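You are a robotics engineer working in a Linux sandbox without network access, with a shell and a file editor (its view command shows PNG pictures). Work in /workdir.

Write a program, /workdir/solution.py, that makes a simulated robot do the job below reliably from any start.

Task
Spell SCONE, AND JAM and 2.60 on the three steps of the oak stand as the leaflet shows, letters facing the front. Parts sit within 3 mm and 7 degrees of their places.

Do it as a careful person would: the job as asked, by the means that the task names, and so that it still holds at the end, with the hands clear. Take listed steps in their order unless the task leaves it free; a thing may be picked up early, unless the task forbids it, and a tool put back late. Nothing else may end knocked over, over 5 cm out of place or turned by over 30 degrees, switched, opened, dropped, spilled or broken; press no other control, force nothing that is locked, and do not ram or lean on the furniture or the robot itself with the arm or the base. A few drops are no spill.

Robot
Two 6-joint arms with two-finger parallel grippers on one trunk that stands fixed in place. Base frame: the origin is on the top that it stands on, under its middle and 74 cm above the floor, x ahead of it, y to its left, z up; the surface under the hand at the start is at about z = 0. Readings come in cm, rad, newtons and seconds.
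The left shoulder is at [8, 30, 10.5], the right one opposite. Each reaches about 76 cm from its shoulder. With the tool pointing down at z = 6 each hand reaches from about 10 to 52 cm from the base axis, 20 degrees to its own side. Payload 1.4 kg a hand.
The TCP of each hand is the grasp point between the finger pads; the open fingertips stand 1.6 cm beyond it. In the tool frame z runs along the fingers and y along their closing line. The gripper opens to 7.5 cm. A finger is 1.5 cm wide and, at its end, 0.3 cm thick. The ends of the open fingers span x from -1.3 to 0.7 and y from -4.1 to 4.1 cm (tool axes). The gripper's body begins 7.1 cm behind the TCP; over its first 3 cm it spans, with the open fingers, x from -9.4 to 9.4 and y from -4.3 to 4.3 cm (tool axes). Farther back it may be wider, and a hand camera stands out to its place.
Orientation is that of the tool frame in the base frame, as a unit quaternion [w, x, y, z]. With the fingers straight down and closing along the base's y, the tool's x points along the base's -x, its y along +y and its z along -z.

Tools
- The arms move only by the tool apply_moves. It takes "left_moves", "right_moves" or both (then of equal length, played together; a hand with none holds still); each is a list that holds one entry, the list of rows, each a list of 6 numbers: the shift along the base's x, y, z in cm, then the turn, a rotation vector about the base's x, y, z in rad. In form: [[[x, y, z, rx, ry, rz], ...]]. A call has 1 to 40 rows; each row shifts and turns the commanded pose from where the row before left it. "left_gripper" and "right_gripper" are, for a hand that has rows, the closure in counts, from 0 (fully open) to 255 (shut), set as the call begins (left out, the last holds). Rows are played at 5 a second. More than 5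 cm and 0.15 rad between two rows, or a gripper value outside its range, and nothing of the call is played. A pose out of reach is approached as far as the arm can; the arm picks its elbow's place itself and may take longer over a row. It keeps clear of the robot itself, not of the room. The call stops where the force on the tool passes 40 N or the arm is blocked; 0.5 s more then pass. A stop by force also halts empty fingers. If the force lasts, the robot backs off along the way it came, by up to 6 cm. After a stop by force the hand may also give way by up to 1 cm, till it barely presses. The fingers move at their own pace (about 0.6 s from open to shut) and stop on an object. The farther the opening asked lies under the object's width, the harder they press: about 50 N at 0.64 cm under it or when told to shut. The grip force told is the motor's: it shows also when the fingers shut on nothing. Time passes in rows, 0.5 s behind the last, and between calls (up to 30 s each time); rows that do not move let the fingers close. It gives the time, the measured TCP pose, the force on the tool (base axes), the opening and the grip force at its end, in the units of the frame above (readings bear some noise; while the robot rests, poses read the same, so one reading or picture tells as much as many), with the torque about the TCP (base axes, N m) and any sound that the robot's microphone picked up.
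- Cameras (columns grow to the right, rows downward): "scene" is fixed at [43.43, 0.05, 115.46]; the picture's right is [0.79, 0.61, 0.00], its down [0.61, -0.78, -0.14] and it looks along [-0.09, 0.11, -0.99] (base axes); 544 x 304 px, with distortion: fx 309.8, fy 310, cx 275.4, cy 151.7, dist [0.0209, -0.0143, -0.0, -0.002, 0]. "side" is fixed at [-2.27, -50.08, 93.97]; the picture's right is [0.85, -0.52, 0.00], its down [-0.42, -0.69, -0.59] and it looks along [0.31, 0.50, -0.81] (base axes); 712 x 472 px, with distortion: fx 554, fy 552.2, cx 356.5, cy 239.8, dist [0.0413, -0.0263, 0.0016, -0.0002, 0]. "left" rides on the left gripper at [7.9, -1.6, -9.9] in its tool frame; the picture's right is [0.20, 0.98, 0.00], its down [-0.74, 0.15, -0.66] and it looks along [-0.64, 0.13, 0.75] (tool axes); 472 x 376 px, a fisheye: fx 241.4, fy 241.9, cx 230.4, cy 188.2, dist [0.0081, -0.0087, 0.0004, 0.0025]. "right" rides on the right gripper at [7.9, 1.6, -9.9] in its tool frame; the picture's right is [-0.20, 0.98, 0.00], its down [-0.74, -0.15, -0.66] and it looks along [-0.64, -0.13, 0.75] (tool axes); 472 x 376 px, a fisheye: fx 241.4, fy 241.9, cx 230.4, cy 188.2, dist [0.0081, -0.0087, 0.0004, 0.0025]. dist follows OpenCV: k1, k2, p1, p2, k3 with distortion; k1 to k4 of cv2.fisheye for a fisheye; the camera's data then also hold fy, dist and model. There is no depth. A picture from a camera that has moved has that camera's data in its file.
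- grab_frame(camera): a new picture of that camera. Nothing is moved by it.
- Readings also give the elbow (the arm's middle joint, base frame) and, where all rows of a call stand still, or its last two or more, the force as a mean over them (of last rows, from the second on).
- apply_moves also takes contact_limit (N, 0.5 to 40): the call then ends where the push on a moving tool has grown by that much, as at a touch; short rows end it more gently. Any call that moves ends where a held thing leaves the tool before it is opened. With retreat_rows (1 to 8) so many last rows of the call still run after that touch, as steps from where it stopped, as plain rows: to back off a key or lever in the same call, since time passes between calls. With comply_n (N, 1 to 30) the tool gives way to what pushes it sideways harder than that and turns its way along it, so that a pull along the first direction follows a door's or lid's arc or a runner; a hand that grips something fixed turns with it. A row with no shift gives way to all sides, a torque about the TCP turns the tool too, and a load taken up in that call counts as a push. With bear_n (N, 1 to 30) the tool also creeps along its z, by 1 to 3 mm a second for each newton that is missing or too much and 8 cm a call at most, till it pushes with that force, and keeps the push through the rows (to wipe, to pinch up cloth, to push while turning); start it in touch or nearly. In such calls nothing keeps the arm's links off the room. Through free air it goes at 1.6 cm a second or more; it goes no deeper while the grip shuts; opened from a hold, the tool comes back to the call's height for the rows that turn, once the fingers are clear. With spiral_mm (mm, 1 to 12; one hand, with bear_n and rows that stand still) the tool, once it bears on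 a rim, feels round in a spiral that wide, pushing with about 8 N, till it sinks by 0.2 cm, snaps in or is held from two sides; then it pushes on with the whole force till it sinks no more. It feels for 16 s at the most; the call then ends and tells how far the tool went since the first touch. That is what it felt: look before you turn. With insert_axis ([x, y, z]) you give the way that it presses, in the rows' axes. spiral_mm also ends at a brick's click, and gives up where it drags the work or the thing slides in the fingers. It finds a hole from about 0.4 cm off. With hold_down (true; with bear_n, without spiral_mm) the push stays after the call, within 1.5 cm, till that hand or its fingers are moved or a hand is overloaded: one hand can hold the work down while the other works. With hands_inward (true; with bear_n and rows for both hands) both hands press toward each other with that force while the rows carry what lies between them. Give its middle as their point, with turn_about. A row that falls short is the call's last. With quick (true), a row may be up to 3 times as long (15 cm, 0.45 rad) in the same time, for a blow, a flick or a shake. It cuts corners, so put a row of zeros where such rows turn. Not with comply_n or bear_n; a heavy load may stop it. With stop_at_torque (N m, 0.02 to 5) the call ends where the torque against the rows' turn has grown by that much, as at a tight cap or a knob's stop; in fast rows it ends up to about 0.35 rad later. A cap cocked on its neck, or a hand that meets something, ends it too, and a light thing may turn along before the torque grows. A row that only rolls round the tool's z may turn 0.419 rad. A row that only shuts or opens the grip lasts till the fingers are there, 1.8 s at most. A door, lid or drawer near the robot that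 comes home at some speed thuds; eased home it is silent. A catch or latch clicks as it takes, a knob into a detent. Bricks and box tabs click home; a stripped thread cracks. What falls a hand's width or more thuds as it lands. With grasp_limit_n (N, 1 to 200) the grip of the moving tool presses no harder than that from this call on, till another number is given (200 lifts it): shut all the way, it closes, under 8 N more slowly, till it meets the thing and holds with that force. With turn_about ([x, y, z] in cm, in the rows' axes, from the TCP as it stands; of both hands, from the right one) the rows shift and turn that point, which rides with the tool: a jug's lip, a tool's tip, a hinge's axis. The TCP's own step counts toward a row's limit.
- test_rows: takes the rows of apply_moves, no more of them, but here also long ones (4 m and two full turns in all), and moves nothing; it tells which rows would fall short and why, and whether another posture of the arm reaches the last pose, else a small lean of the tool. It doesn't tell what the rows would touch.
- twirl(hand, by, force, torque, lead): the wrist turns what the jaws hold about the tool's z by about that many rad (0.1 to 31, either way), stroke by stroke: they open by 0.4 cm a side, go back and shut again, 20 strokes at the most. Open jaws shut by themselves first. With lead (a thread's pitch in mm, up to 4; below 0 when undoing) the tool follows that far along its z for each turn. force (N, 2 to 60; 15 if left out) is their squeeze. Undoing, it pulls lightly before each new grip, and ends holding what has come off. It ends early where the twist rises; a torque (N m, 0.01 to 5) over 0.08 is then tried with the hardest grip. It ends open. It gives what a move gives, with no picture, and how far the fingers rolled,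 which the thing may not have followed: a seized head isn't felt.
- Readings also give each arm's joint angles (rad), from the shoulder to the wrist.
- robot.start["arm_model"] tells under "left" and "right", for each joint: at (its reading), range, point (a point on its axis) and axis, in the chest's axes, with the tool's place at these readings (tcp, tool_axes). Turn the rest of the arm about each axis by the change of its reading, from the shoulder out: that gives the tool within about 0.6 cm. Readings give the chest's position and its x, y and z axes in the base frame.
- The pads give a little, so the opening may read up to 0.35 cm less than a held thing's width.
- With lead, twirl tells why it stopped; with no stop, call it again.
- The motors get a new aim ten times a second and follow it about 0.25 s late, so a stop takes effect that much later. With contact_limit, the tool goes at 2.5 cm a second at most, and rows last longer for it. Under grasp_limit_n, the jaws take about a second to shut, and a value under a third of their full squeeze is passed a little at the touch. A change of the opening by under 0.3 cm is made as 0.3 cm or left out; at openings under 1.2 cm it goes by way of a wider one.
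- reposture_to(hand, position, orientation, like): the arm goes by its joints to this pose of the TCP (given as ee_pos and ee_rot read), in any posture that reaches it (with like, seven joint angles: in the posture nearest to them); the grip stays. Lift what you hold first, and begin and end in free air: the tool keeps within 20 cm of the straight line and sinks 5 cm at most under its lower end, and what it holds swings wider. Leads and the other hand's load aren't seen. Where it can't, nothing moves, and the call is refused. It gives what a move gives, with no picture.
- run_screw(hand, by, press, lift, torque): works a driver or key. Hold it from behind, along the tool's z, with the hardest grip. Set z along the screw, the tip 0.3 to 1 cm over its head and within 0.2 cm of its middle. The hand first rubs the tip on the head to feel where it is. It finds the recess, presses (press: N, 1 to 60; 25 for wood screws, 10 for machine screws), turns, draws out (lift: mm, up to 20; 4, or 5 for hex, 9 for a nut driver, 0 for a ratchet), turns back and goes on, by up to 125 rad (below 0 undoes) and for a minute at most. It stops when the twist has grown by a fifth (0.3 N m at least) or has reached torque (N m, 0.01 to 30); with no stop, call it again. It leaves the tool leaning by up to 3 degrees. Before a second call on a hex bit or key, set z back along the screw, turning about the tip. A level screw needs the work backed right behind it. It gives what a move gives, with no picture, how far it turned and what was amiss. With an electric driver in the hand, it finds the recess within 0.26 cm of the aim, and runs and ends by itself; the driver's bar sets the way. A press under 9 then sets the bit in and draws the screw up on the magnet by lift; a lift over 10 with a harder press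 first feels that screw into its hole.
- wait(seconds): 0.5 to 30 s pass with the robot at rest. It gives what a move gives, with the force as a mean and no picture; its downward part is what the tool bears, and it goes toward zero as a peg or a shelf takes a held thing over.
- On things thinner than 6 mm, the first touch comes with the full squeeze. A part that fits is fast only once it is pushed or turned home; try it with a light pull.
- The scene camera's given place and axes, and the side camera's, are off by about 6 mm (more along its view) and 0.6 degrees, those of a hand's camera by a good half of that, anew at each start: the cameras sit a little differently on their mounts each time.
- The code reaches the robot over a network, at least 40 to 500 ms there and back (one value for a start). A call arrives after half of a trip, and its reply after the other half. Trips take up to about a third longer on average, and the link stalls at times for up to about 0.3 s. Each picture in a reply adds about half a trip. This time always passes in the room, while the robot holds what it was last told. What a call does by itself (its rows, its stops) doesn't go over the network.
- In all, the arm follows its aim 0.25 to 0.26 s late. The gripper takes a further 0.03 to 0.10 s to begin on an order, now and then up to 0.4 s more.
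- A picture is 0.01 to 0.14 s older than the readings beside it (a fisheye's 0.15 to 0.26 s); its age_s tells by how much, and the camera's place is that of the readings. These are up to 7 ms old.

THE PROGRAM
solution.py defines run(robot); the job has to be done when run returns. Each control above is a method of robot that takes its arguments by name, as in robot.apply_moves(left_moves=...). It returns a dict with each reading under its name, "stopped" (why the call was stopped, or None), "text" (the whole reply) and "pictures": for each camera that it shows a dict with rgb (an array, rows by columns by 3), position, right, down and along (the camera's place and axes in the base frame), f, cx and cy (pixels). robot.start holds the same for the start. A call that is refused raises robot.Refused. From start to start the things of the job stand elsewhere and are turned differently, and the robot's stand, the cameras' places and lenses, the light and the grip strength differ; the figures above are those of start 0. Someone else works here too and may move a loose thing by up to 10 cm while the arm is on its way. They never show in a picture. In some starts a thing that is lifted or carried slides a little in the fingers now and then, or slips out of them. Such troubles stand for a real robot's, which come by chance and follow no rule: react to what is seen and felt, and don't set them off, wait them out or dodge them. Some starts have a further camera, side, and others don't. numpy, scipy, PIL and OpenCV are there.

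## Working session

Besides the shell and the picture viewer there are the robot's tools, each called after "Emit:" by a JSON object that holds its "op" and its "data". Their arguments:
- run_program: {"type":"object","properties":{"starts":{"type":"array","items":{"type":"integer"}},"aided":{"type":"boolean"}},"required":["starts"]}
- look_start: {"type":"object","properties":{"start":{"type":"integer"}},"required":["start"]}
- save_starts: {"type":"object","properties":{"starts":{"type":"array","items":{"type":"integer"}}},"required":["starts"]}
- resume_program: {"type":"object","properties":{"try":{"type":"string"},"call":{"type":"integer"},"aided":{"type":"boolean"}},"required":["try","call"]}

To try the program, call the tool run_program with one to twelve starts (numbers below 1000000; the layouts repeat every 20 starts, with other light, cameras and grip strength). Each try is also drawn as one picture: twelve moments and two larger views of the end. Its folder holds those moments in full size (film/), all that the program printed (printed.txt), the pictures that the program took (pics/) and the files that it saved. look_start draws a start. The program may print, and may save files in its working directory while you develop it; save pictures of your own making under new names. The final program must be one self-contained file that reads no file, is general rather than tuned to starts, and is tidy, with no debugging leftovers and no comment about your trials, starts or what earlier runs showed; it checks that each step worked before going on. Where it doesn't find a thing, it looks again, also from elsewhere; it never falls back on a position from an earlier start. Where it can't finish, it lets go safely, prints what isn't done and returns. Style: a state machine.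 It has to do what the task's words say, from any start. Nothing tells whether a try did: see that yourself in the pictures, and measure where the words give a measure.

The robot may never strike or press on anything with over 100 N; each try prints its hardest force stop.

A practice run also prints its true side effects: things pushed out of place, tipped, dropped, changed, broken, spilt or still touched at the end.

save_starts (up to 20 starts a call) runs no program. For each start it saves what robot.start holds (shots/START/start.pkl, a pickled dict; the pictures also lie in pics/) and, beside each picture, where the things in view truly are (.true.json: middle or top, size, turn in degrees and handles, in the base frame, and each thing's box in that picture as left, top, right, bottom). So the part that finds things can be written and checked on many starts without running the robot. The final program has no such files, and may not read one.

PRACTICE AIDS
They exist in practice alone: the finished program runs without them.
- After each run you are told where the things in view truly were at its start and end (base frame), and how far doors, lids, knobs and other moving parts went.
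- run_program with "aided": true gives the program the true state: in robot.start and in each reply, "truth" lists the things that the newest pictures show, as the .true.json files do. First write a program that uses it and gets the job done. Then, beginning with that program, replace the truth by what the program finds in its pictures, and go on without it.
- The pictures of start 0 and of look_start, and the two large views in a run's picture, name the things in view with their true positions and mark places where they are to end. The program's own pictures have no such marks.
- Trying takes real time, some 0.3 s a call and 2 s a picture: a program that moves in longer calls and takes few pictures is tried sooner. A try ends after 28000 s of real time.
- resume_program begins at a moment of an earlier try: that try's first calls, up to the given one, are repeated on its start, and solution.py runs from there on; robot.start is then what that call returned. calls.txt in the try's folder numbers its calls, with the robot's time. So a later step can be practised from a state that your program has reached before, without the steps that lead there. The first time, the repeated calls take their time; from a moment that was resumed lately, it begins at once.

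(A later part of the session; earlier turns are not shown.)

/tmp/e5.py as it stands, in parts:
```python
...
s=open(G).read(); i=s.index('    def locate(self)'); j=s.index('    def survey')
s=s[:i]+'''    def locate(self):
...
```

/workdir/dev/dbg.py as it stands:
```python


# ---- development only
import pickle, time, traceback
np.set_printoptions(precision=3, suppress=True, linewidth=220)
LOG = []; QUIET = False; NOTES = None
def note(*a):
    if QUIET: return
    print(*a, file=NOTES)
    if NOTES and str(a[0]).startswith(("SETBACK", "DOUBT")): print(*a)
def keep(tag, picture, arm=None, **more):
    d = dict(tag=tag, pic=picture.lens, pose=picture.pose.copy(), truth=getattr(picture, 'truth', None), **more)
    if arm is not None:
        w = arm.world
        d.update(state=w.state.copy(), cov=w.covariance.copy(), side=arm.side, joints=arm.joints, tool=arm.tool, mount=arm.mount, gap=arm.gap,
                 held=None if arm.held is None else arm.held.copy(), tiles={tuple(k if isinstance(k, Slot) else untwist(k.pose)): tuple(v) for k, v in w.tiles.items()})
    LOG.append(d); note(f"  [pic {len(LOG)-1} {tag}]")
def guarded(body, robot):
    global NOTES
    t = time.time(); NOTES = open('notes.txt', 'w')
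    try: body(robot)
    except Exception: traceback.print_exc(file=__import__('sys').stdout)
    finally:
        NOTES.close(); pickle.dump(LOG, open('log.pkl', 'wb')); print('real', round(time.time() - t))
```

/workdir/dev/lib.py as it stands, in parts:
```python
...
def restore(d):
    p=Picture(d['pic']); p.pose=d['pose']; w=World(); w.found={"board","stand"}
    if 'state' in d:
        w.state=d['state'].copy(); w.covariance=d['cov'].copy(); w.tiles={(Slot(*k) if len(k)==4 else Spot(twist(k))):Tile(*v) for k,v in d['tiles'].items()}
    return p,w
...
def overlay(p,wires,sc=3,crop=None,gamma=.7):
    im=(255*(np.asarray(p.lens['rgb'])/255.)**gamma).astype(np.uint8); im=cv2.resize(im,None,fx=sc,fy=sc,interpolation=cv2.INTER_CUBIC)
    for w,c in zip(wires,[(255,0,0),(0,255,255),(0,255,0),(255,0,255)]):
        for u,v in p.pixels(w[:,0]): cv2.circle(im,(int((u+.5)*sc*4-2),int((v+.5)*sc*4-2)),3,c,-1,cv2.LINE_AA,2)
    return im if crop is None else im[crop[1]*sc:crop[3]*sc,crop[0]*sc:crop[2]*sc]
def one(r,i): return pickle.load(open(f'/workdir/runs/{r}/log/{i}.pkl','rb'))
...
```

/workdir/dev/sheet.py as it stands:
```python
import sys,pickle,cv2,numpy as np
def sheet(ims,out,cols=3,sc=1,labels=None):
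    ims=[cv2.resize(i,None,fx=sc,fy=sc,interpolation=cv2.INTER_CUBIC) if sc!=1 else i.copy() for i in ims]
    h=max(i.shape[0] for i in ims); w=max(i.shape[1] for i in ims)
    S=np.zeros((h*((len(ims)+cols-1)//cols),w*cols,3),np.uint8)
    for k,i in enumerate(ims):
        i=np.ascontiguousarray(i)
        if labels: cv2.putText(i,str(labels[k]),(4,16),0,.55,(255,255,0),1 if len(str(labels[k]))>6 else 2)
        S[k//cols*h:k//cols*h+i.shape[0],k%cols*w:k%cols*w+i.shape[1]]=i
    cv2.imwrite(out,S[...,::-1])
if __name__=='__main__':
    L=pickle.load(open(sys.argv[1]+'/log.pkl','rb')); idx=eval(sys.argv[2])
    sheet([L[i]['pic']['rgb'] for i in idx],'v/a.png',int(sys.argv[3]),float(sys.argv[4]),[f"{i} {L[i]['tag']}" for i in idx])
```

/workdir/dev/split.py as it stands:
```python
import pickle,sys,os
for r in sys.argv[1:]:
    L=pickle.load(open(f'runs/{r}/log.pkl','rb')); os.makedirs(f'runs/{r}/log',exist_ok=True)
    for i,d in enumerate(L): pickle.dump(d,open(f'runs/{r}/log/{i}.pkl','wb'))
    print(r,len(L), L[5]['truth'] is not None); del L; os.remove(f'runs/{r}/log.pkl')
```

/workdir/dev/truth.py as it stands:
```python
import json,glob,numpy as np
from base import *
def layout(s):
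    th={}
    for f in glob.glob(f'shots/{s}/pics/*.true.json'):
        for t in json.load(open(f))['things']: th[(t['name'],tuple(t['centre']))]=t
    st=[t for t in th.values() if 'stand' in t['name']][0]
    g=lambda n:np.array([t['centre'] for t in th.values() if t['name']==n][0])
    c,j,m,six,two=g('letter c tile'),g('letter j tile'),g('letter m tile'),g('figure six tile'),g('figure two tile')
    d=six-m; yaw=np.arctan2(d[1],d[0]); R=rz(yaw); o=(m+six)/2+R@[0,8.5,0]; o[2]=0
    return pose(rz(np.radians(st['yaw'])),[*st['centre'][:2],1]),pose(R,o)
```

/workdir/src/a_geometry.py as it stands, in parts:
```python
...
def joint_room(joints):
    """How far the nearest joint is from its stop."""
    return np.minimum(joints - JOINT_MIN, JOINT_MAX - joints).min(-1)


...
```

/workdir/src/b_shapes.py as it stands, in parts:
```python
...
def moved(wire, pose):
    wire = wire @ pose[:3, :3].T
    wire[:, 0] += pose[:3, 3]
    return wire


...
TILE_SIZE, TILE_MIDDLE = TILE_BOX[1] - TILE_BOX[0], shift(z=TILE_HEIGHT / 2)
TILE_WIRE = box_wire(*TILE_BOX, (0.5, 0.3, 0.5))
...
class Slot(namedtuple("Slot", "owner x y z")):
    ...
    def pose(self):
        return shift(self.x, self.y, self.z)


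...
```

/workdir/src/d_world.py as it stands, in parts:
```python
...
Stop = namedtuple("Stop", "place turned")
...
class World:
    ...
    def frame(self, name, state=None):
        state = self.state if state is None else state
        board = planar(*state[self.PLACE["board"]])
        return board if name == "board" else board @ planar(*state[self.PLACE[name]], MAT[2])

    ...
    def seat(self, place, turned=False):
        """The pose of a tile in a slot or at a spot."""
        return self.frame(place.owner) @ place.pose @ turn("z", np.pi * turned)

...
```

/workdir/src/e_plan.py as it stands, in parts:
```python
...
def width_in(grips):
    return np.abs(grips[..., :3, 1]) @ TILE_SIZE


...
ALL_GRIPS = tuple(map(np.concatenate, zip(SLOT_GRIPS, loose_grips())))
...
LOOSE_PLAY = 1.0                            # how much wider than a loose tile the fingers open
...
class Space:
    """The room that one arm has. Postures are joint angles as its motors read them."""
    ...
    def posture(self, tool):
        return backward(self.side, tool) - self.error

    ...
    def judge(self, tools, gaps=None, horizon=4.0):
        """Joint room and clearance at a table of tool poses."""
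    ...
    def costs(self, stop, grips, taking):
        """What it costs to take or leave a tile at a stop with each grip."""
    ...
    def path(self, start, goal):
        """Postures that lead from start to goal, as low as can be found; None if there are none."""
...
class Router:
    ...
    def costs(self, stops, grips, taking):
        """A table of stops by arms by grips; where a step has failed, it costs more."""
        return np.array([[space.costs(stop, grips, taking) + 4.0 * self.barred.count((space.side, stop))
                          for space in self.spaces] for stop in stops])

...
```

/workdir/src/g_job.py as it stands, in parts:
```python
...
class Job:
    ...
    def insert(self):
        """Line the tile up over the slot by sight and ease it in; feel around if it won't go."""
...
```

```bash
cd /workdir; export OMP_NUM_THREADS=1 OPENBLAS_NUM_THREADS=1; python3 dev/split.py 020_start107 020_start64 020_start32 020_start69; for s in 107 69 32 64; do echo "== $s"; python3 dev/a_gather.py 020_start$s; done; cat runs/020_*/notes.txt | grep arrival | awk '{print $2}' | sort -n | awk '{a[NR]=$1} END {print a[int(NR/2)],a[int(NR*.9)],a[int(NR*.99)],a[NR-2],a[NR-1],a[NR]}'; grep -n "^=====\|^FOUND\|^setback\|DOUBT\|LOST\|   find\|SHIFTED\|readings" runs/020_start64/notes.txt | sed 's/array(//g; s/  */ /g' | cut -c1-210
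```

```text
020_start107 93 True
020_start64 154 True
020_start32 76 True
020_start69 61 True
== 107
11 C 12.14 s1 w5.6 tilt 37  [-17.9  10.6   2. ] [-0.4 -0.9  0. ] | c t [-0.  0. -0.] 90 | ['5.5'] n=128 near=70 far=71 OK
17 C 6.74 s-1 w0.8 tilt 50  [-15.  -20.    1.6] [-1. -0.  0.] | c t [-0.1  0.  -0. ] 90 | ['0.78'] n=127 near=74 far=76 OK
23 C 0.82 s-1 w0.8 tilt 20  [47.5 -6.   2.8] [0. 0. 1.] | c t [-0.2 -0.   0. ] 0 | ['0.78'] n=129 near=74 far=72 OK
36 A 11.65 s1 w5.6 tilt 44  [-19.9  11.    2.1] [-0.4  0.9  0. ] | a t [-0.  -0.1 -0.1] 90 | ['5.54'] n=144 near=92 far=91 OK
43 A 6.31 s-1 w0.8 tilt 50  [-15.1 -20.4   1.5] [-1.  0.  0.] | a t [-0.1 -0.1  0.1] 90 | ['0.78'] n=137 near=92 far=92 OK
49 A 0.54 s-1 w0.8 tilt 25  [47.5 -6.   2.8] [0. 0. 1.] | a t [ 0.1 -0.1  0. ] 0 | ['0.78'] n=128 near=64 far=66 OK
63 D 19.82 s1 w3.2 tilt 9  [-31.3   2.2   3.4] [ 0.   0.7 -0.7] | d t [-0.1 -0.2 -0.2] 43 | ['3.12'] n=119 near=60 far=77 OK
69 D 12.75 s-1 w5.6 tilt 50  [-15.  -19.5   0.4] [-0.  1.  0.] | d t [ 0.1 -0.1 -0. ] 90 | ['5.5'] n=128 near=98 far=98 OK
77 D 5.76 s-1 w5.6 tilt 0  [47.5 -6.   1.6] [ 1.  0. -0.] | d t [-0.2  0.1  0. ] 90 | ['5.5'] n=132 near=94 far=94 OK
83 D 0.76 s-1 w0.8 tilt 40  [47.5 -6.   1.6] [1. 0. 0.] | d t [ 0.1 -0.  -0. ] 90 | ['0.78'] n=93 near=56 far=58 OK
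== 69
11 N 0.01 s1 w0.8 tilt 5  [-13.4  -3.7  10.2] [0. 0. 1.] | n t [ 0.1 -0.1 -0. ] 0 | ['0.78'] n=124 near=92 far=92 OK
23 6 5.75 s-1 w0.8 tilt 40  [38.5 -5.7  2.6] [-1.  0.  0.] | six [-0.1 -0.1 -0. ] 90 | ['0.78'] n=102 near=77 far=75 OK
36 6 6.03 s1 w0.8 tilt 0  [-19.9  -5.1   2.6] [-1. -0.  0.] | six [ 0. -0. -0.] 90 | ['0.78'] n=120 near=89 far=89 OK
42 6 0.85 s1 w0.8 tilt 40  [-47.5  -6.    1.6] [-1.  0.  0.] | six [ 0.  0. -0.] 90 | ['0.78'] n=98 near=70 far=70 OK
54 0 0.00 s1 w0.8 tilt 5  [ 7.9 -9.2  6.4] [0. 0. 1.] | nou [ 0.  -0.1 -0. ] 0 | ['0.78'] n=128 near=76 far=92 OK
== 32
13 O 13.04 s1 w5.6 tilt 40  [ 7.5 -4.1  7.8] [ 0. -1. -0.] | o t [0.1 0.  0. ] 90 | ['5.51'] n=164 near=93 far=92 OK
19 O 6.39 s1 w0.8 tilt 40  [-47.5  -5.6   1.5] [-1.  0.  0.] | o t [-0.  -0.2  0.1] 90 | ['0.78'] n=131 near=33 far=53 OK
42 A 6.92 s1 w0.8 tilt 30  [-18.3  -5.    2.6] [-1. -0.  0.] | a t [-0.  -0.1 -0. ] 90 | ['0.81'] n=129 near=61 far=64 OK
48 A 0.76 s1 w0.8 tilt 40  [-47.5  -6.    1.6] [-1.  0.  0.] | a t [-0.1 -0.  -0. ] 90 | ['0.78'] n=129 near=86 far=87 OK
== 64
13 N 13.31 s1 w5.6 tilt 50  [-9.1  3.1 11.6] [ 0. -1.  0.] | n t [ 0.4  0.  -0. ] 90 | ['5.5'] n=129 near=46 far=77 OK
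19 N 6.40 s1 w0.8 tilt 40  [-47.5  -6.    1.6] [-1.  0.  0.] | n t [-0.1  0.1 -0. ] 90 | ['0.77'] n=130 near=83 far=83 OK
38 E 12.40 s1 w5.6 tilt 40  [-12.4   2.2  12.8] [ 1. -0. -0.] | e t [ 0.2 -0.  -0.3] 65 | ['5.66'] n=134 near=33 far=45 OK
49 E 13.67 s1 w5.6 tilt 50  [-46.7  -4.7   0.4] [-0. -1. -0.] | e t [0.  0.1 0. ] 90 | ['5.5'] n=129 near=93 far=97 OK
55 E 6.99 s1 w0.8 tilt 50  [-47.5  -6.    1.6] [-1.  0.  0.] | e t [ 0.   0.2 -0. ] 90 | ['0.77'] n=129 near=84 far=84 OK
72 D 10.97 s1 w0.8 tilt 0  [-23.3  -5.5   2.6] [ 1. -0. -0.] | d t [ 0. -0. -0.] 90 | ['0.77'] n=114 near=79 far=79 OK
78 D 5.91 s1 w0.8 tilt 50  [-47.5  -6.    1.6] [1. 0. 0.] | d t [ 0.1  0.2 -0. ] 90 | ['0.77'] n=129 near=82 far=89 OK
106 D 0.11 s1 w0.8 tilt 5  [-48.1  -5.8   2.8] [0. 0. 1.] | d t [1.1 0.4 0.5] 9 | [] n=130 near=23 far=34 the tile isn't where 
147 D 0.27 s1 w0.8 tilt 0  [-46.5  -4.7   2.8] [0. 0. 1.] | d t [ 0.   0.1 -0. ] 0 | ['0.79'] n=129 near=75 far=77 OK
0.21 0.35 0.69 1.18 1.22 1.31
45:===== N cost 0.60 side 1 width 0.8 tilt 15 ('board', [-29. , -8.5, 1. ]), [0., 0., 1.]), False) ('stand', [3.8, 4.7, 8.8]), [0., 0., 1.]), False)
70:LOST (test) N [35.557 3.641 19.373]
71:setback: test drop
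119: find [20.047] None [38.737 14.042 11.6 ] [0. 1. 0.]
120: readings [(0.67, 'N'), (1.04, 'N'), (0.63, 'N'), (1.03, 'N'), (0.63, 'N'), (0.97, 'N')]
121:FOUND N None [-9.078 3.141 11.6 ] [ 0. -1. 0.]
123:===== N cost 13.31 side 1 width 5.6 tilt 50 ('board', [-6.278, 3.105, 11.6 ]), [ 0., -1., 0.]), False) ('board', [-49.925, -4.6 , 1.6 ]), [-1., 0., 0.]), False)
135: SHIFTED
173:===== N cost 6.40 side 1 width 0.8 tilt 40 ('board', [-49.925, -4.6 , 1.6 ]), [-1., 0., 0.]), False) ('stand', [-11.4, -0.5, 5. ]), [0., 0., 1.]), False)
225:===== N cost 0.59 side 1 width 0.8 tilt 15 ('board', [-22.8, -8.5, 1. ]), [0., 0., 1.]), False) ('stand', [3.8, 4.7, 8.8]), [0., 0., 1.]), False)
271:===== E cost 0.76 side 1 width 0.8 tilt 20 ('board', [-29., 0., 1.]), [0., 0., 1.]), False) ('stand', [7.6, 4.7, 8.8]), [0., 0., 1.]), False)
293:LOST (test) E [35.464 11.871 18.929]
294:setback: test drop
326: find [15.632] None [37.748 17.557 12.8 ] [1. 0. 0.]
327: readings [(0.54, 'E'), (0.44, '5'), (0.61, 'E'), (0.43, '5')]
334: readings [(0.54, 'E'), (0.44, '5'), (0.61, 'E'), (0.43, '5')]
341: readings [(0.54, 'E'), (0.44, '5'), (0.61, 'E'), (0.43, '5'), (0.44, 'E'), (0.4, 'J')]
342:FOUND None None [-12.401 2.174 12.8 ] [ 1. 0. -0.]
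344:===== E cost 12.40 side 1 width 5.6 tilt 40 ('board', [-15.193, 2.385, 12.8 ]), [ 1., 0., -0.]), False) ('board', [-49.925, -4.6 , 1.6 ]), [1., 0., 0.]), False)
353: SHIFTED
393:setback: the tile isn't where it was
426: find [24.324] None [31.394 51.928 0.4 ] [0. 1. 0.]
427: readings [(1.0, 'E'), (0.58, 'J'), (1.01, 'E'), (0.6, 'J'), (1.03, 'E'), (0.59, 'J')]
428:FOUND E None [-46.724 -4.675 0.4 ] [ 0. -1. -0.]
430:===== E cost 13.67 side 1 width 5.6 tilt 50 ('board', [-44.565, -6.458, 0.4 ]), [ 0., -1., -0.]), False) ('board', [-49.925, -4.6 , 1.6 ]), [-1., 0., 0.]), False)
477:===== E cost 6.99 side 1 width 0.8 tilt 50 ('board', [-49.925, -4.6 , 1.6 ]), [-1., 0., 0.]), False) ('stand', [-7.6, -5.7, 1.2]), [0., 0., 1.]), False)
529:===== E cost 0.70 side -1 width 0.8 tilt 15 ('stand', [-7.6, -5.7, 1.2]), [0., 0., 1.]), False) ('stand', [7.6, 4.7, 8.8]), [0., 0., 1.]), False)
578:===== D cost 0.00 side 1 width 0.8 tilt 5 ('board', [-35.2, 0. , 1. ]), [0., 0., 1.]), False) ('stand', [-3.8, -0.5, 5. ]), [0., 0., 1.]), False)
603:LOST (test) D [29.388 20.383 14.62 ]
604:setback: test drop
636: find [12.737] None [30.259 28.518 2.6 ] [-1. 0. 0.]
637: readings [(0.57, 'A'), (0.92, 'D')]
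638:FOUND D None [-23.317 -5.485 2.6 ] [ 1. 0. -0.]
640:===== D cost 10.97 side 1 width 0.8 tilt 0 ('board', [-20.607, -6.19 , 2.6 ]), [ 1., 0., -0.]), False) ('board', [-46.1 , -3.575, 1.6 ]), [1., 0., 0.]), False)
686:===== D cost 5.91 side 1 width 0.8 tilt 50 ('board', [-46.1 , -3.575, 1.6 ]), [1., 0., 0.]), False) ('board', [-29., 0., 1.]), [0., 0., 1.]), True)
875:setback: the tile won't go into its slot
903: SHIFTED
905:===== D cost 0.11 side 1 width 0.8 tilt 5 ('board', [-48.135, -5.831, -0.003]), [0. , 0.003, 1. ]), False) ('stand', [-3.8, -0.5, 5. ]), [0., 0., 1.]), False)
918:setback: the tile isn't where it was
1011:setback: a tile D can't be found
1119: find [0.] None [ 6.758 60.287 1.67 ] [ 0.995 -0.097 0.006]
1153: find [3.787] None [31.341 51.687 2.8 ] [0. 0. 1.]
1154: readings [(0.13, 'A'), (-0.05, 'T'), (0.71, 'N'), (1.02, 'D')]
1155:FOUND D None [-46.537 -4.747 2.8 ] [0. 0. 1.]
1157:===== D cost 0.27 side 1 width 0.8 tilt 0 ('board', [-46.537, -4.747, 0. ]), [0., 0., 1.]), False) ('stand', [-3.8, -0.5, 5. ]), [0., 0., 1.]), False)
```

```bash
cd /workdir; f() { sed -n "$2" runs/020_start$1/notes.txt | grep -v "arrival\|path\|   stand n\|\[pic" | sed 's/array(//g; s/  */ /g' | cut -c1-150; }; f 64 687,760p; echo ...; f 64 872,925p
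```

```text
STATE gather
 > 37 rows t=551.8 gap=1.78 F=[-0.4 0.7 0.4] {'left_gripper': 193} [27.842 53.826 7.047]
 board n=528 share=0.70 blur=1.0 [-0.004 0.003 0.002 -0.111 -0.142 -0.113]
 tile n=129 near=82 far=89 [-0.001 -0.007 -0.016 -0.079 0.053 -0.306]
 > 5 rows t=553.9 gap=1.78 F=[ 0.7 0.4 -0.1] [27.994 53.913 4.844]
 board n=446 share=0.72 blur=0.9 [-0.001 0.002 -0.001 -0.014 -0.028 -0.059]
 tile n=128 near=85 far=88 [-0.011 -0.002 -0.011 -0.011 0.033 -0.194]
 > 6 rows t=556.2 gap=1.78 F=[-1.5 -0.7 0.2] [28.046 53.928 3.483]
 > 5 rows t=557.9 gap=1.78 F=[-0.1 0.4 0.2] [28.082 53.931 2.821]
 off [-0.002 -0.003 0.002 0.039 0.015 0.087] [-0.1 0.4 0.2]
 > 3 rows t=559.4 gap=0.77 F=[1. 0. 0.1] {'left_gripper': 255} [28.072 53.932 2.841]
 board n=321 share=0.77 blur=1.6 [-0.004 -0. -0.001 0.016 -0.09 0.001]
 held [-0. -0.001 0. -0.027 -0. -0.032]
 > 9 rows t=562.3 gap=0.79 F=[-0.1 -0.6 -1.9] [28.086 54.048 7.054]
STATE carry
 lean [0.] [0.035]
 > 31 rows t=569.4 gap=0.79 F=[-0.6 0.2 1. ] [35.858 35.546 10.545]
 board n=393 share=0.77 blur=4.6 [-0.001 0.009 -0.002 -0.159 -0.199 -0.002]
 tile n=69 near=24 far=35 [ 0.004 -0.181 -0.002 0.235 0.033 0.054]
 SLID
 lean [-0.087] [0.637]
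STATE insert
 > 13 rows t=573.1 gap=0.79 F=[-1.7 -0.1 -0.1] [35.196 35.236 7.57 ]
 board n=367 share=0.76 blur=3.5 [-0.001 0.004 0.006 -0.103 0.157 0.021]
 tile n=60 near=40 far=41 [ 0.002 -0.022 -0.002 0.061 0.014 0.184]
 MISS [-0.19 0.053 0.451] (0, 0)
 > 9 rows t=576.0 gap=0.79 F=[-0.7 -0.3 3.2] [35.42 35.148 7.039]
 DOWN [-0.27 0.03 -0.093] [-0.7 -0.3 3.2]
 > 9 rows t=578.4 gap=0.79 F=[-0.5 -0.3 0.2] [35.482 35.087 7.494]
 board n=373 share=0.77 blur=1.2 [ 0. 0.001 -0.004 -0.012 -0.179 0.014]
 tile n=60 near=38 far=39 [ 0.002 0.009 -0.004 -0.002 0.026 0.07 ]
 MISS [-0.068 -0.161 0.377] (0, 0)
 > 8 rows t=581.0 gap=0.79 F=[-0.2 0.3 2.6] [35.415 35.215 7.071]
 DOWN [-0.151 0.04 -0.073] [-0.2 0.3 2.6]
 > 8 rows t=583.3 gap=0.79 F=[-0.7 0.5 0. ] [35.423 35.206 7.379]
 board n=373 share=0.77 blur=1.2 [ 0.001 -0. -0. -0.011 0.002 0.008]
 tile n=60 near=37 far=39 [ 0.003 -0.026 -0.002 0.066 0.014 0.178]
 MISS [-0.113 -0.106 0.274] (0, 0.15)
 > 3 rows t=584.9 gap=0.79 F=[ 2.6 -0.1 -0.5] [35.338 35.318 7.461]
 board n=372 share=0.76 blur=1.3 [ 0. 0.001 0.004 -0.02 0.14 -0.007]
 tile n=60 near=39 far=39 [ 0.002 -0.025 -0.002 0.061 0.013 0.166]
 MISS [-0.083 -0.083 0.344] (0, 0.15)
 > 9 rows t=587.8 gap=0.79 F=[1.4 0.8 2.1] [35.354 35.174 7.107]
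 DOWN [-0.19 0.052 -0.033] [1.4 0.8 2.1]
 > 9 rows t=590.2 gap=0.79 F=[-0.6 -0.3 -0.3] [35.35 35.232 7.544]
 board n=371 share=0.76 blur=1.2 [-0. -0. -0.003 0.02 -0.138 0.013]
 tile n=60 near=37 far=38 [ 0.003 -0.024 -0.002 0.054 0.011 0.157]
 MISS [ 0.103 -0.06 0.416] (0, -0.15)
 > 9 rows t=593.0 gap=0.79 F=[0.3 1.6 3. ] [35.449 35.168 7.103]
...
 DOWN [-0.439 0.07 0.125] [-0.1 2.4 3.2]
 > 10 rows t=652.2 gap=0.79 F=[2.1 0.3 0.7] [35.242 35.135 7.652]
setback: the tile won't go into its slot
STATE regroup
 eased 0.015
 > 8 rows t=654.4 gap=0.79 F=[0.1 0.3 0. ] [34.725 35.039 10.94 ]
STATE reroute
STATE set_down
 > 14 rows t=671.2 gap=0.79 F=[-0.3 0.9 -0.3] [28.973 53.328 8.672]
 board n=441 share=0.80 blur=1.1 [ 0.006 -0. 0.001 -0.016 0.262 0.21 ]
 > 7 rows t=673.6 gap=0.79 F=[-0.4 0.3 0.3] [29.011 53.146 5.772]
 board n=354 share=0.85 blur=0.9 [ 0.001 -0. 0.003 -0.035 0.109 0.05 ]
 > 8 rows t=676.1 gap=0.79 F=[-1.9 0.8 3.6] [29.144 53.079 5.377]
 SET [ 0.007 0.045 -0.014 0.387 0.175 -0.105] [-1.9 0.8 3.6]
 > 4 rows t=677.6 gap=1.8 F=[0.1 0.3 1.4] {'left_gripper': 193} [29.019 53.194 4.873]
 > 10 rows t=680.3 gap=1.8 F=[ 0.7 -0.3 -0.8] [29.088 53.136 9.516]
 board n=547 share=0.75 blur=0.8 [0.002 0.002 0. 0.016 0.088 0.055]
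 tile n=62 near=5 far=22 [ 0.003 -0. -0.088 0.169 -0.65 -0.003]
 SHIFTED
STATE choose
===== D cost 0.11 side 1 width 0.8 tilt 5 ('board', [-48.135, -5.831, -0.003]), [0. , 0.003, 1. ]), False) ('stand', [-3.8, -0.5, 5. ]), [0., 0., 1.])
STATE gather
 > 17 rows t=685.0 gap=1.8 F=[-0.3 -0.7 -0.1] {'left_gripper': 193} [30.325 53.312 9.806]
 board n=231 share=0.47 blur=4.9 [ 0.002 0.002 0.001 -0.033 0.117 -0.104]
 tile n=130 near=23 far=34 [ 0.006 0.001 0.125 -0.967 0.789 -0.012]
 > 6 rows t=687.5 gap=1.8 F=[-0.7 0. -0.2] [30.175 53.037 7.682]
 board n=222 share=0.44 blur=3.3 [ 0.007 0.002 -0.008 0.075 0.058 0.085]
 tile n=118 near=17 far=28 [-0.014 -0. 0.049 -0.196 0.825 -0.002]
setback: the tile isn't where it was
STATE regroup
 > 8 rows t=690.3 gap=1.8 F=[ 0.1 -0.4 -0.6] [30.151 53.09 10.929]
STATE choose
STATE search
 > 8 rows t=692.7 gap=2.28 F=[-0.2 0.6 0.6] {'left_gripper': 176} [29.02 45.531 14.324]
```

```bash
cd /workdir; grep -n "^=====\|^FOUND\|^setback\|DOUBT\|LOST\|   find\|SHIFTED\|SLID\|SEAT\|options" runs/020_start32/notes.txt | sed 's/array(//g; s/  */ /g' | cut -c1-200; grep -B6 DOUBT runs/020_start32/notes.txt | grep "tile n"; cat dev/v_pics.py
```

```text
54:===== O cost 1.00 side -1 width 0.8 tilt 25 ('board', [22.8, 8.5, 1. ]), [0., 0., 1.]), False) ('stand', [0. , 4.7, 8.8]), [0., 0., 1.]), False)
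76:LOST (test) O [38.844 -5.127 18.867]
77:setback: test drop
108: options [ 25.385 26.418 -16.151 -6.836 -13.841]
109: find [25.361] None [33.389 -6.354 7.8 ] [0. 1. 0.]
111:FOUND O None [ 7.541 -4.149 7.8 ] [ 0. -1. -0.]
113:===== O cost 13.04 side 1 width 5.6 tilt 40 ('board', [10.327, -3.877, 7.8 ]), [ 0., -1., -0.]), False) ('board', [-50.3, -6. , 1.6]), [-1., 0., 0.]), False)
163: SHIFTED
165:===== O cost 6.39 side 1 width 0.8 tilt 40 ('board', [-50.252, -5.407, 1.499]), [-1. , 0.003, 0.004]), False) ('stand', [-11.4, -0.5, 5. ]), [0., 0., 1.]), False)
173: SHIFTED
211: SEAT [ 0.072 -0.152 -1.028] [ 0.1 0.5 -0.2]
218:DOUBT
246: options [ 8.528 8.631 13.58 -14.742]
247: find [11.951] Slot(owner='stand', x=-11.399999999999999, y=-0.5, z=5.0) [30.254 13.63 8.8 ] [0. 0. 1.]
249:FOUND O Slot(owner='stand', x=-11.399999999999999, y=-0.5, z=5.0) [-11.732 -5.961 8.8 ] [0. 0. 1.]
251:===== O cost 0.64 side 1 width 0.8 tilt 15 ('stand', [-11.4, -0.5, 5. ]), [0., 0., 1.]), False) ('stand', [0. , 4.7, 8.8]), [0., 0., 1.]), False)
290: SLID
305: SEAT [-0.024 -0.128 -0.837] [ 0.5 -1.1 0.3]
313:===== A cost 0.00 side 1 width 0.8 tilt 5 ('board', [-35.2, 8.5, 1. ]), [0., 0., 1.]), False) ('stand', [-11.4, -0.5, 5. ]), [0., 0., 1.]), False)
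335:LOST (test) A [29.205 19.028 16.124]
336:setback: test drop
367: options [14.104 14.63 ]
368: find [14.045] None [30.879 20.225 2.6 ] [1. 0. 0.]
370:FOUND A None [-18.276 -4.98 2.6 ] [-1. 0. -0.]
372:===== A cost 6.92 side 1 width 0.8 tilt 30 ('board', [-21.028, -5.495, 2.6 ]), [-1., 0., -0.]), False) ('board', [-45.075, -4.6 , 1.6 ]), [-1., 0., 0.]), False)
419:===== A cost 0.76 side 1 width 0.8 tilt 40 ('board', [-45.075, -4.6 , 1.6 ]), [-1., 0., 0.]), False) ('stand', [-11.4, -0.5, 5. ]), [0., 0., 1.]), False)
465: SEAT [-0.018 -0.042 -1.05 ] [0.2 0.1 0. ]
472:DOUBT
500: options [ 5.376 5.543 8.831 -10.029]
501: find [7.771] Slot(owner='stand', x=-11.399999999999999, y=-0.5, z=5.0) [30.189 13.579 8.8 ] [0. 0. 1.]
503:FOUND A Slot(owner='stand', x=-11.399999999999999, y=-0.5, z=5.0) [-11.689 -5.969 8.8 ] [0. 0. 1.]
505:===== J cost 0.44 side 1 width 0.8 tilt 25 ('board', [-22.8, 0. , 1. ]), [0., 0., 1.]), False) ('stand', [ 3.8, -0.5, 5. ]), [0., 0., 1.]), False)
527:LOST (test) J [28.407 20.376 14.025]
528:setback: test drop
559: options [14.75 4.264]
560: find [14.75] None [29.456 22.383 3.292] [-0.001 -0.702 -0.713]
569:FOUND None None [-20.518 -6.301 3.292] [ 0.001 0.702 -0.713]
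571:setback: no hand can get at the tile J
602: options [9.248 3.171]
603: find [9.248] None [29.508 22.346 3.267] [ 0.004 -0.708 0.706]
612:FOUND None None [-20.482 -6.254 3.267] [ 0.004 0.708 -0.706]
615:setback: no hand can get at the tile J
647: options [15.496 6.996]
648: find [15.51] None [29.514 22.382 3.276] [-0.011 0.71 0.704]
657:FOUND None None [-20.523 -6.252 3.276] [-0.011 0.71 0.704]
659:setback: no hand can get at the tile J
   tile n=48 near=26 far=40 [-0.046 -0.135 -0.018  0.16  -0.065 -0.29 ]
   tile n=90 near=41 far=66 [ 0.032  0.107  0.04  -0.072 -0.024  0.204]
import sys; sys.path.insert(0,'dev')
from lib import *
r=sys.argv[1]; ims=[];lab=[]
for i in eval(sys.argv[2]):
    d=one(r,i); p,w=restore(d)
    sp=[moved(TILE_WIRE,w.seat(s)) for s in w.tiles if isinstance(s,Spot)]
    ims.append(overlay(p,[np.vstack(sp)] if sp else [],2,(110,30,360,250),.9)); lab.append(str(i))
sheet(ims,'v/a.png',4,1,lab)
```

```bash
cd /workdir; export OMP_NUM_THREADS=1 OPENBLAS_NUM_THREADS=1; grep -n "pic" runs/020_start64/notes.txt | awk -F: '$1>700 && $1<745' | tr '\n' ' '; sed -n '212,218p;466,472p' runs/020_start32/notes.txt | cut -c1-120; cat > /tmp/v.py <<'EOF'
import sys; sys.path.insert(0,'dev')
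from lib import *
ims=[];lab=[]
for r,i,g in eval(sys.argv[1]):
    d=one(r,i); p,w=restore(d)
    ws=[moved(TILE_WIRE,d['tool']@d['held'])] if d['held'] is not None else [np.vstack([moved(TILE_WIRE,w.seat(s)) for s in w.tiles if isinstance(s,Spot) or s.owner=='stand'])]
    ims.append(overlay(p,ws,3,(160,70,310,250),.9)); t=[t for t in d['truth'] if f' {g} tile' in t['name']]
    lab.append(f"{i} "+' '.join(f"{np.round(x['centre'],1)} t{x['tilt']}" for x in t[:1]))
    if d['held'] is not None: m=d['tool']@d['held']@TILE_MIDDLE; print(i,m[:3,3],np.degrees(np.arccos(m[2,2])).round(1),t[0]['centre'],t[0]['tilt'])
sheet(ims,'v/a.png',4,1,lab)
EOF
python3 /tmp/v.py "[('020_start64',i,'d') for i in (80,81,82,83,84)]+[('020_start32',24,'o'),('020_start32',53,'a')]"
```

```text
708:  [pic 80 glance] 718:  [pic 81 board] 726:  [pic 82 board] 734:  [pic 83 board] 742:  [pic 84 board]   > 4 rows t=163.4 gap=1.38 F=[ 0.  -1.  -0.1] {'left_gripper': 207}  [29.868 14.971 11.514]
  > 9 rows t=165.8 gap=1.38 F=[ 1.  -0.1 -0.6]   [29.895 14.874 15.694]
   arrival 0.1
   stand n=390 share=0.70 blur=2.7 [-0.002  0.002  0.     0.051 -0.034 -0.004]
  [pic 24 stand]
   tile n=48 near=26 far=40 [-0.046 -0.135 -0.018  0.16  -0.065 -0.29 ]
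DOUBT
  > 4 rows t=345.2 gap=1.38 F=[ 0.3 -0.5 -0.3] {'left_gripper': 207}  [29.817 15.062 11.277]
  > 10 rows t=347.9 gap=1.38 F=[ 0.5  0.1 -0.3]   [29.965 15.003 15.664]
   arrival 0.18
   stand n=408 share=0.63 blur=3.0 [-0.002  0.001  0.002  0.067  0.002  0.031]
  [pic 53 stand]
   tile n=90 near=41 far=66 [ 0.032  0.107  0.04  -0.072 -0.024  0.204]
DOUBT
80 [30.153 52.783  1.629] 90.0 [31.1, 52.3, 1.6] 90
81 [36.231 34.512  8.021] 6.5 [36.7, 34.3, 7.9] 5
82 [35.535 33.905  5.405] 4.7 [36.0, 33.1, 5.2] 11
83 [35.737 34.033  5.348] 5.1 [36.2, 33.2, 5.2] 11
84 [35.692 34.005  5.241] 5.1 [36.2, 33.2, 5.1] 11
```

View /workdir/v/a.png

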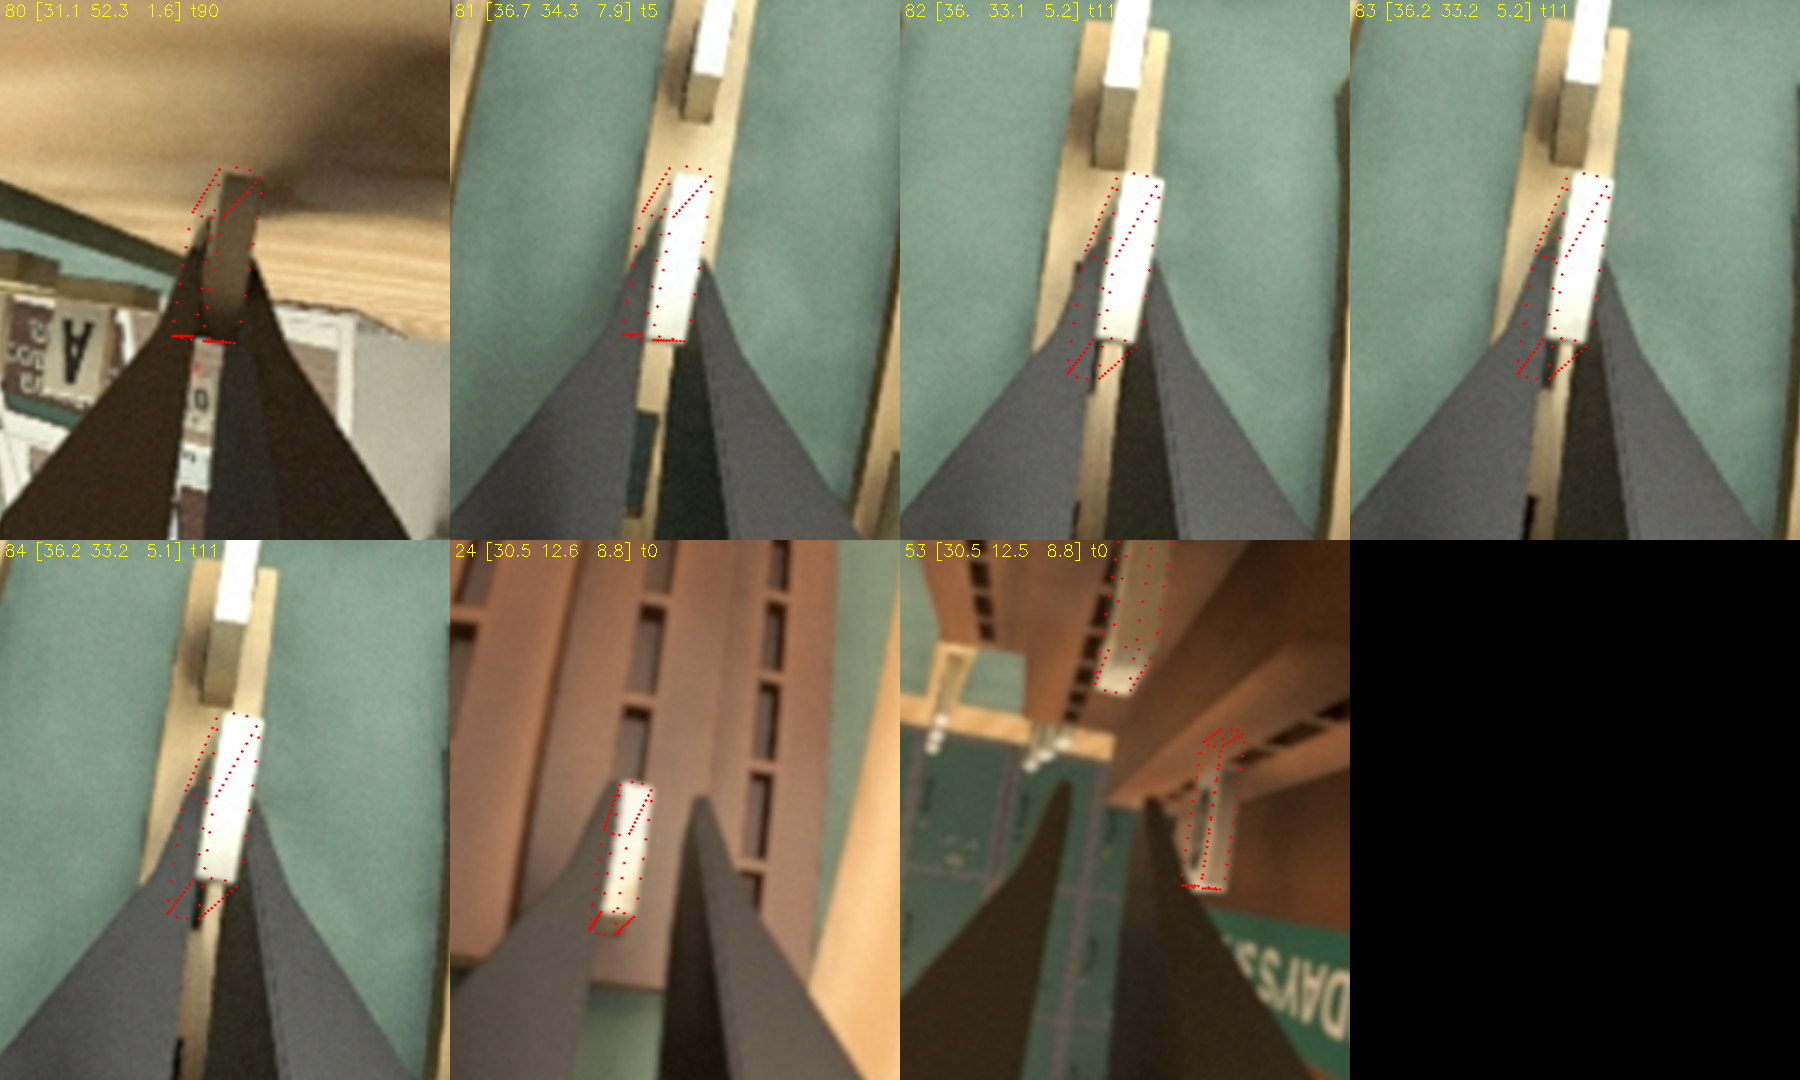

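```bash
cd /workdir; export OMP_NUM_THREADS=1 OPENBLAS_NUM_THREADS=1; grep -n "pic" runs/020_start32/notes.txt | awk -F: '$1>535 && $1<572' | tr '\n' ' '; cat > /tmp/j.py <<'EOF'
import sys; sys.path.insert(0,'dev')
from lib import *
import lib; lib.QUIET=True
d=one('020_start32',64); p,w=restore(d); sp=[s for s in w.tiles if isinstance(s,Spot)][0]; print(sp.pose@TILE_MIDDLE, w.state[27:])
G=ALL_GRIPS[0]
for side in (1,-1):
    S=Space(w,side,without=sp); tools=w.seat(sp)@G; fit=(tools[:,2,2]<-.55); room=joint_room(S.posture(tools))
    for wd in (.8,3.2,5.6):
        m=fit&(abs(width_in(G)-wd)<.1); m2=m&(room>.04)
        if m2.any():
            r,c=S.judge(tools[m2,None],width_in(G[m2,None])+LOOSE_PLAY,1.0); k=np.argsort(-c[:,0])[:4]; print(side,wd,m.sum(),m2.sum(),c[k,0],np.isfinite(S.costs(Stop(sp,False),G[m2],True)).sum())
        else: print(side,wd,m.sum(),0)
ims=[]
for i in (61,62,63,64):
    d=one('020_start32',i); p,_=restore(d); ims.append(overlay(p,[moved(TILE_WIRE,_.frame('board')@sp.pose)],2,(110,20,360,240),.9))
sheet(ims,'v/a.png',4,.8)
EOF
python3 /tmp/j.py; grep -h -B1 SLID runs/01[0-2]*/notes.txt runs/020*/notes.txt | grep "tile n" | cut -c1-100
```

```text
539:  [pic 60 glance] 546:  [pic 61 glance] 552:  [pic 62 glance] 558:  [pic 63 glance] 567:  [pic 64 glance] [[  0.966  -0.185   0.181 -20.518]
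 [ -0.259  -0.688   0.678  -6.301]
 [ -0.001  -0.702  -0.713   3.292]
 [  0.      0.      0.      1.   ]] [-0.526 -3.591  0.166]
1 0.8 84 78 [0.195 0.128 0.128 0.028] 0
1 3.2 72 27 [0.511 0.464 0.414 0.326] 6
1 5.6 42 0
-1 0.8 84 11 [-0.187 -0.274 -0.276 -0.291] 0
-1 3.2 72 0
-1 5.6 42 0
   tile n=84 near=42 far=52 [-0.004  0.044 -0.004 -0.102  0.028  0.027]
   tile n=69 near=24 far=35 [ 0.004 -0.181 -0.002  0.235  0.033  0.054]
```

View /workdir/v/a.png

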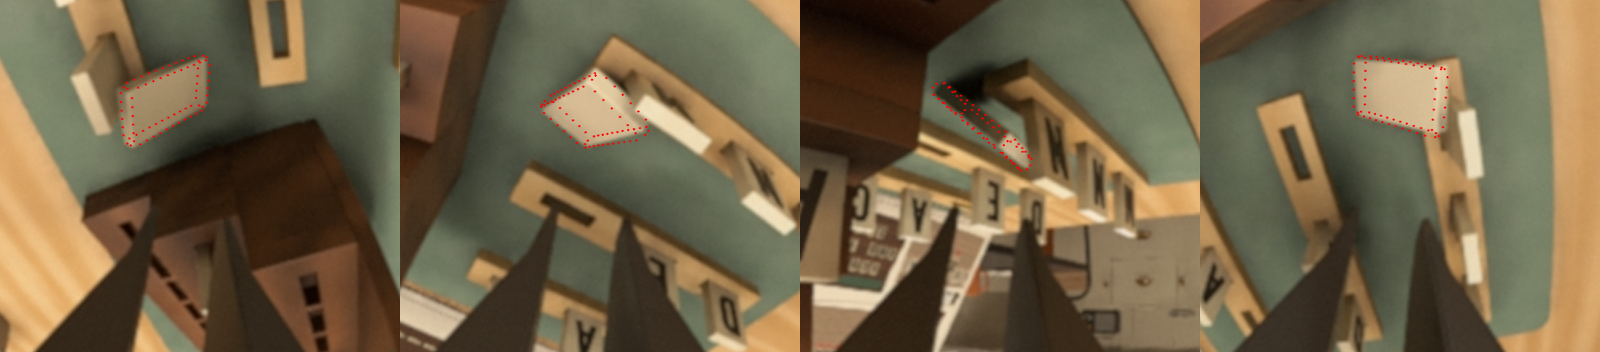

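```bash
cd /workdir; export OMP_NUM_THREADS=1 OPENBLAS_NUM_THREADS=1; cat dev/v_like.py | head -20; sed -n '918,1011p' runs/020_start64/notes.txt | grep "pic\|examine" | tr '\n' ' '; python3 dev/v_like.py 020_start64 "[108,109,110,111]"
```

```text
import sys; sys.path.insert(0,'dev')
from lib import *
r=sys.argv[1]; ims=[];lab=[]
for i in eval(sys.argv[2]):
    d=one(r,i); v=view_of(d); ims+= [np.asarray(d['pic']['rgb']), np.repeat(((v.likeness+1)*127)[...,None],3,2).astype(np.uint8)]; lab+=[str(i)]*2
sheet(ims,'v/a.png',4,1,lab)
  [pic 108 glance]   [pic 109 glance]   [pic 110 glance]    examine [46.896 61.852  0.885]   [pic 111 glance]   [pic 112 glance]   [pic 113 glance]   [pic 114 glance]   [pic 115 glance]   [pic 116 glance]   [pic 117 glance]   [pic 118 glance]   [pic 119 glance]   [pic 120 glance]   [pic 121 glance]   [pic 122 glance]   [pic 123 glance] 
```

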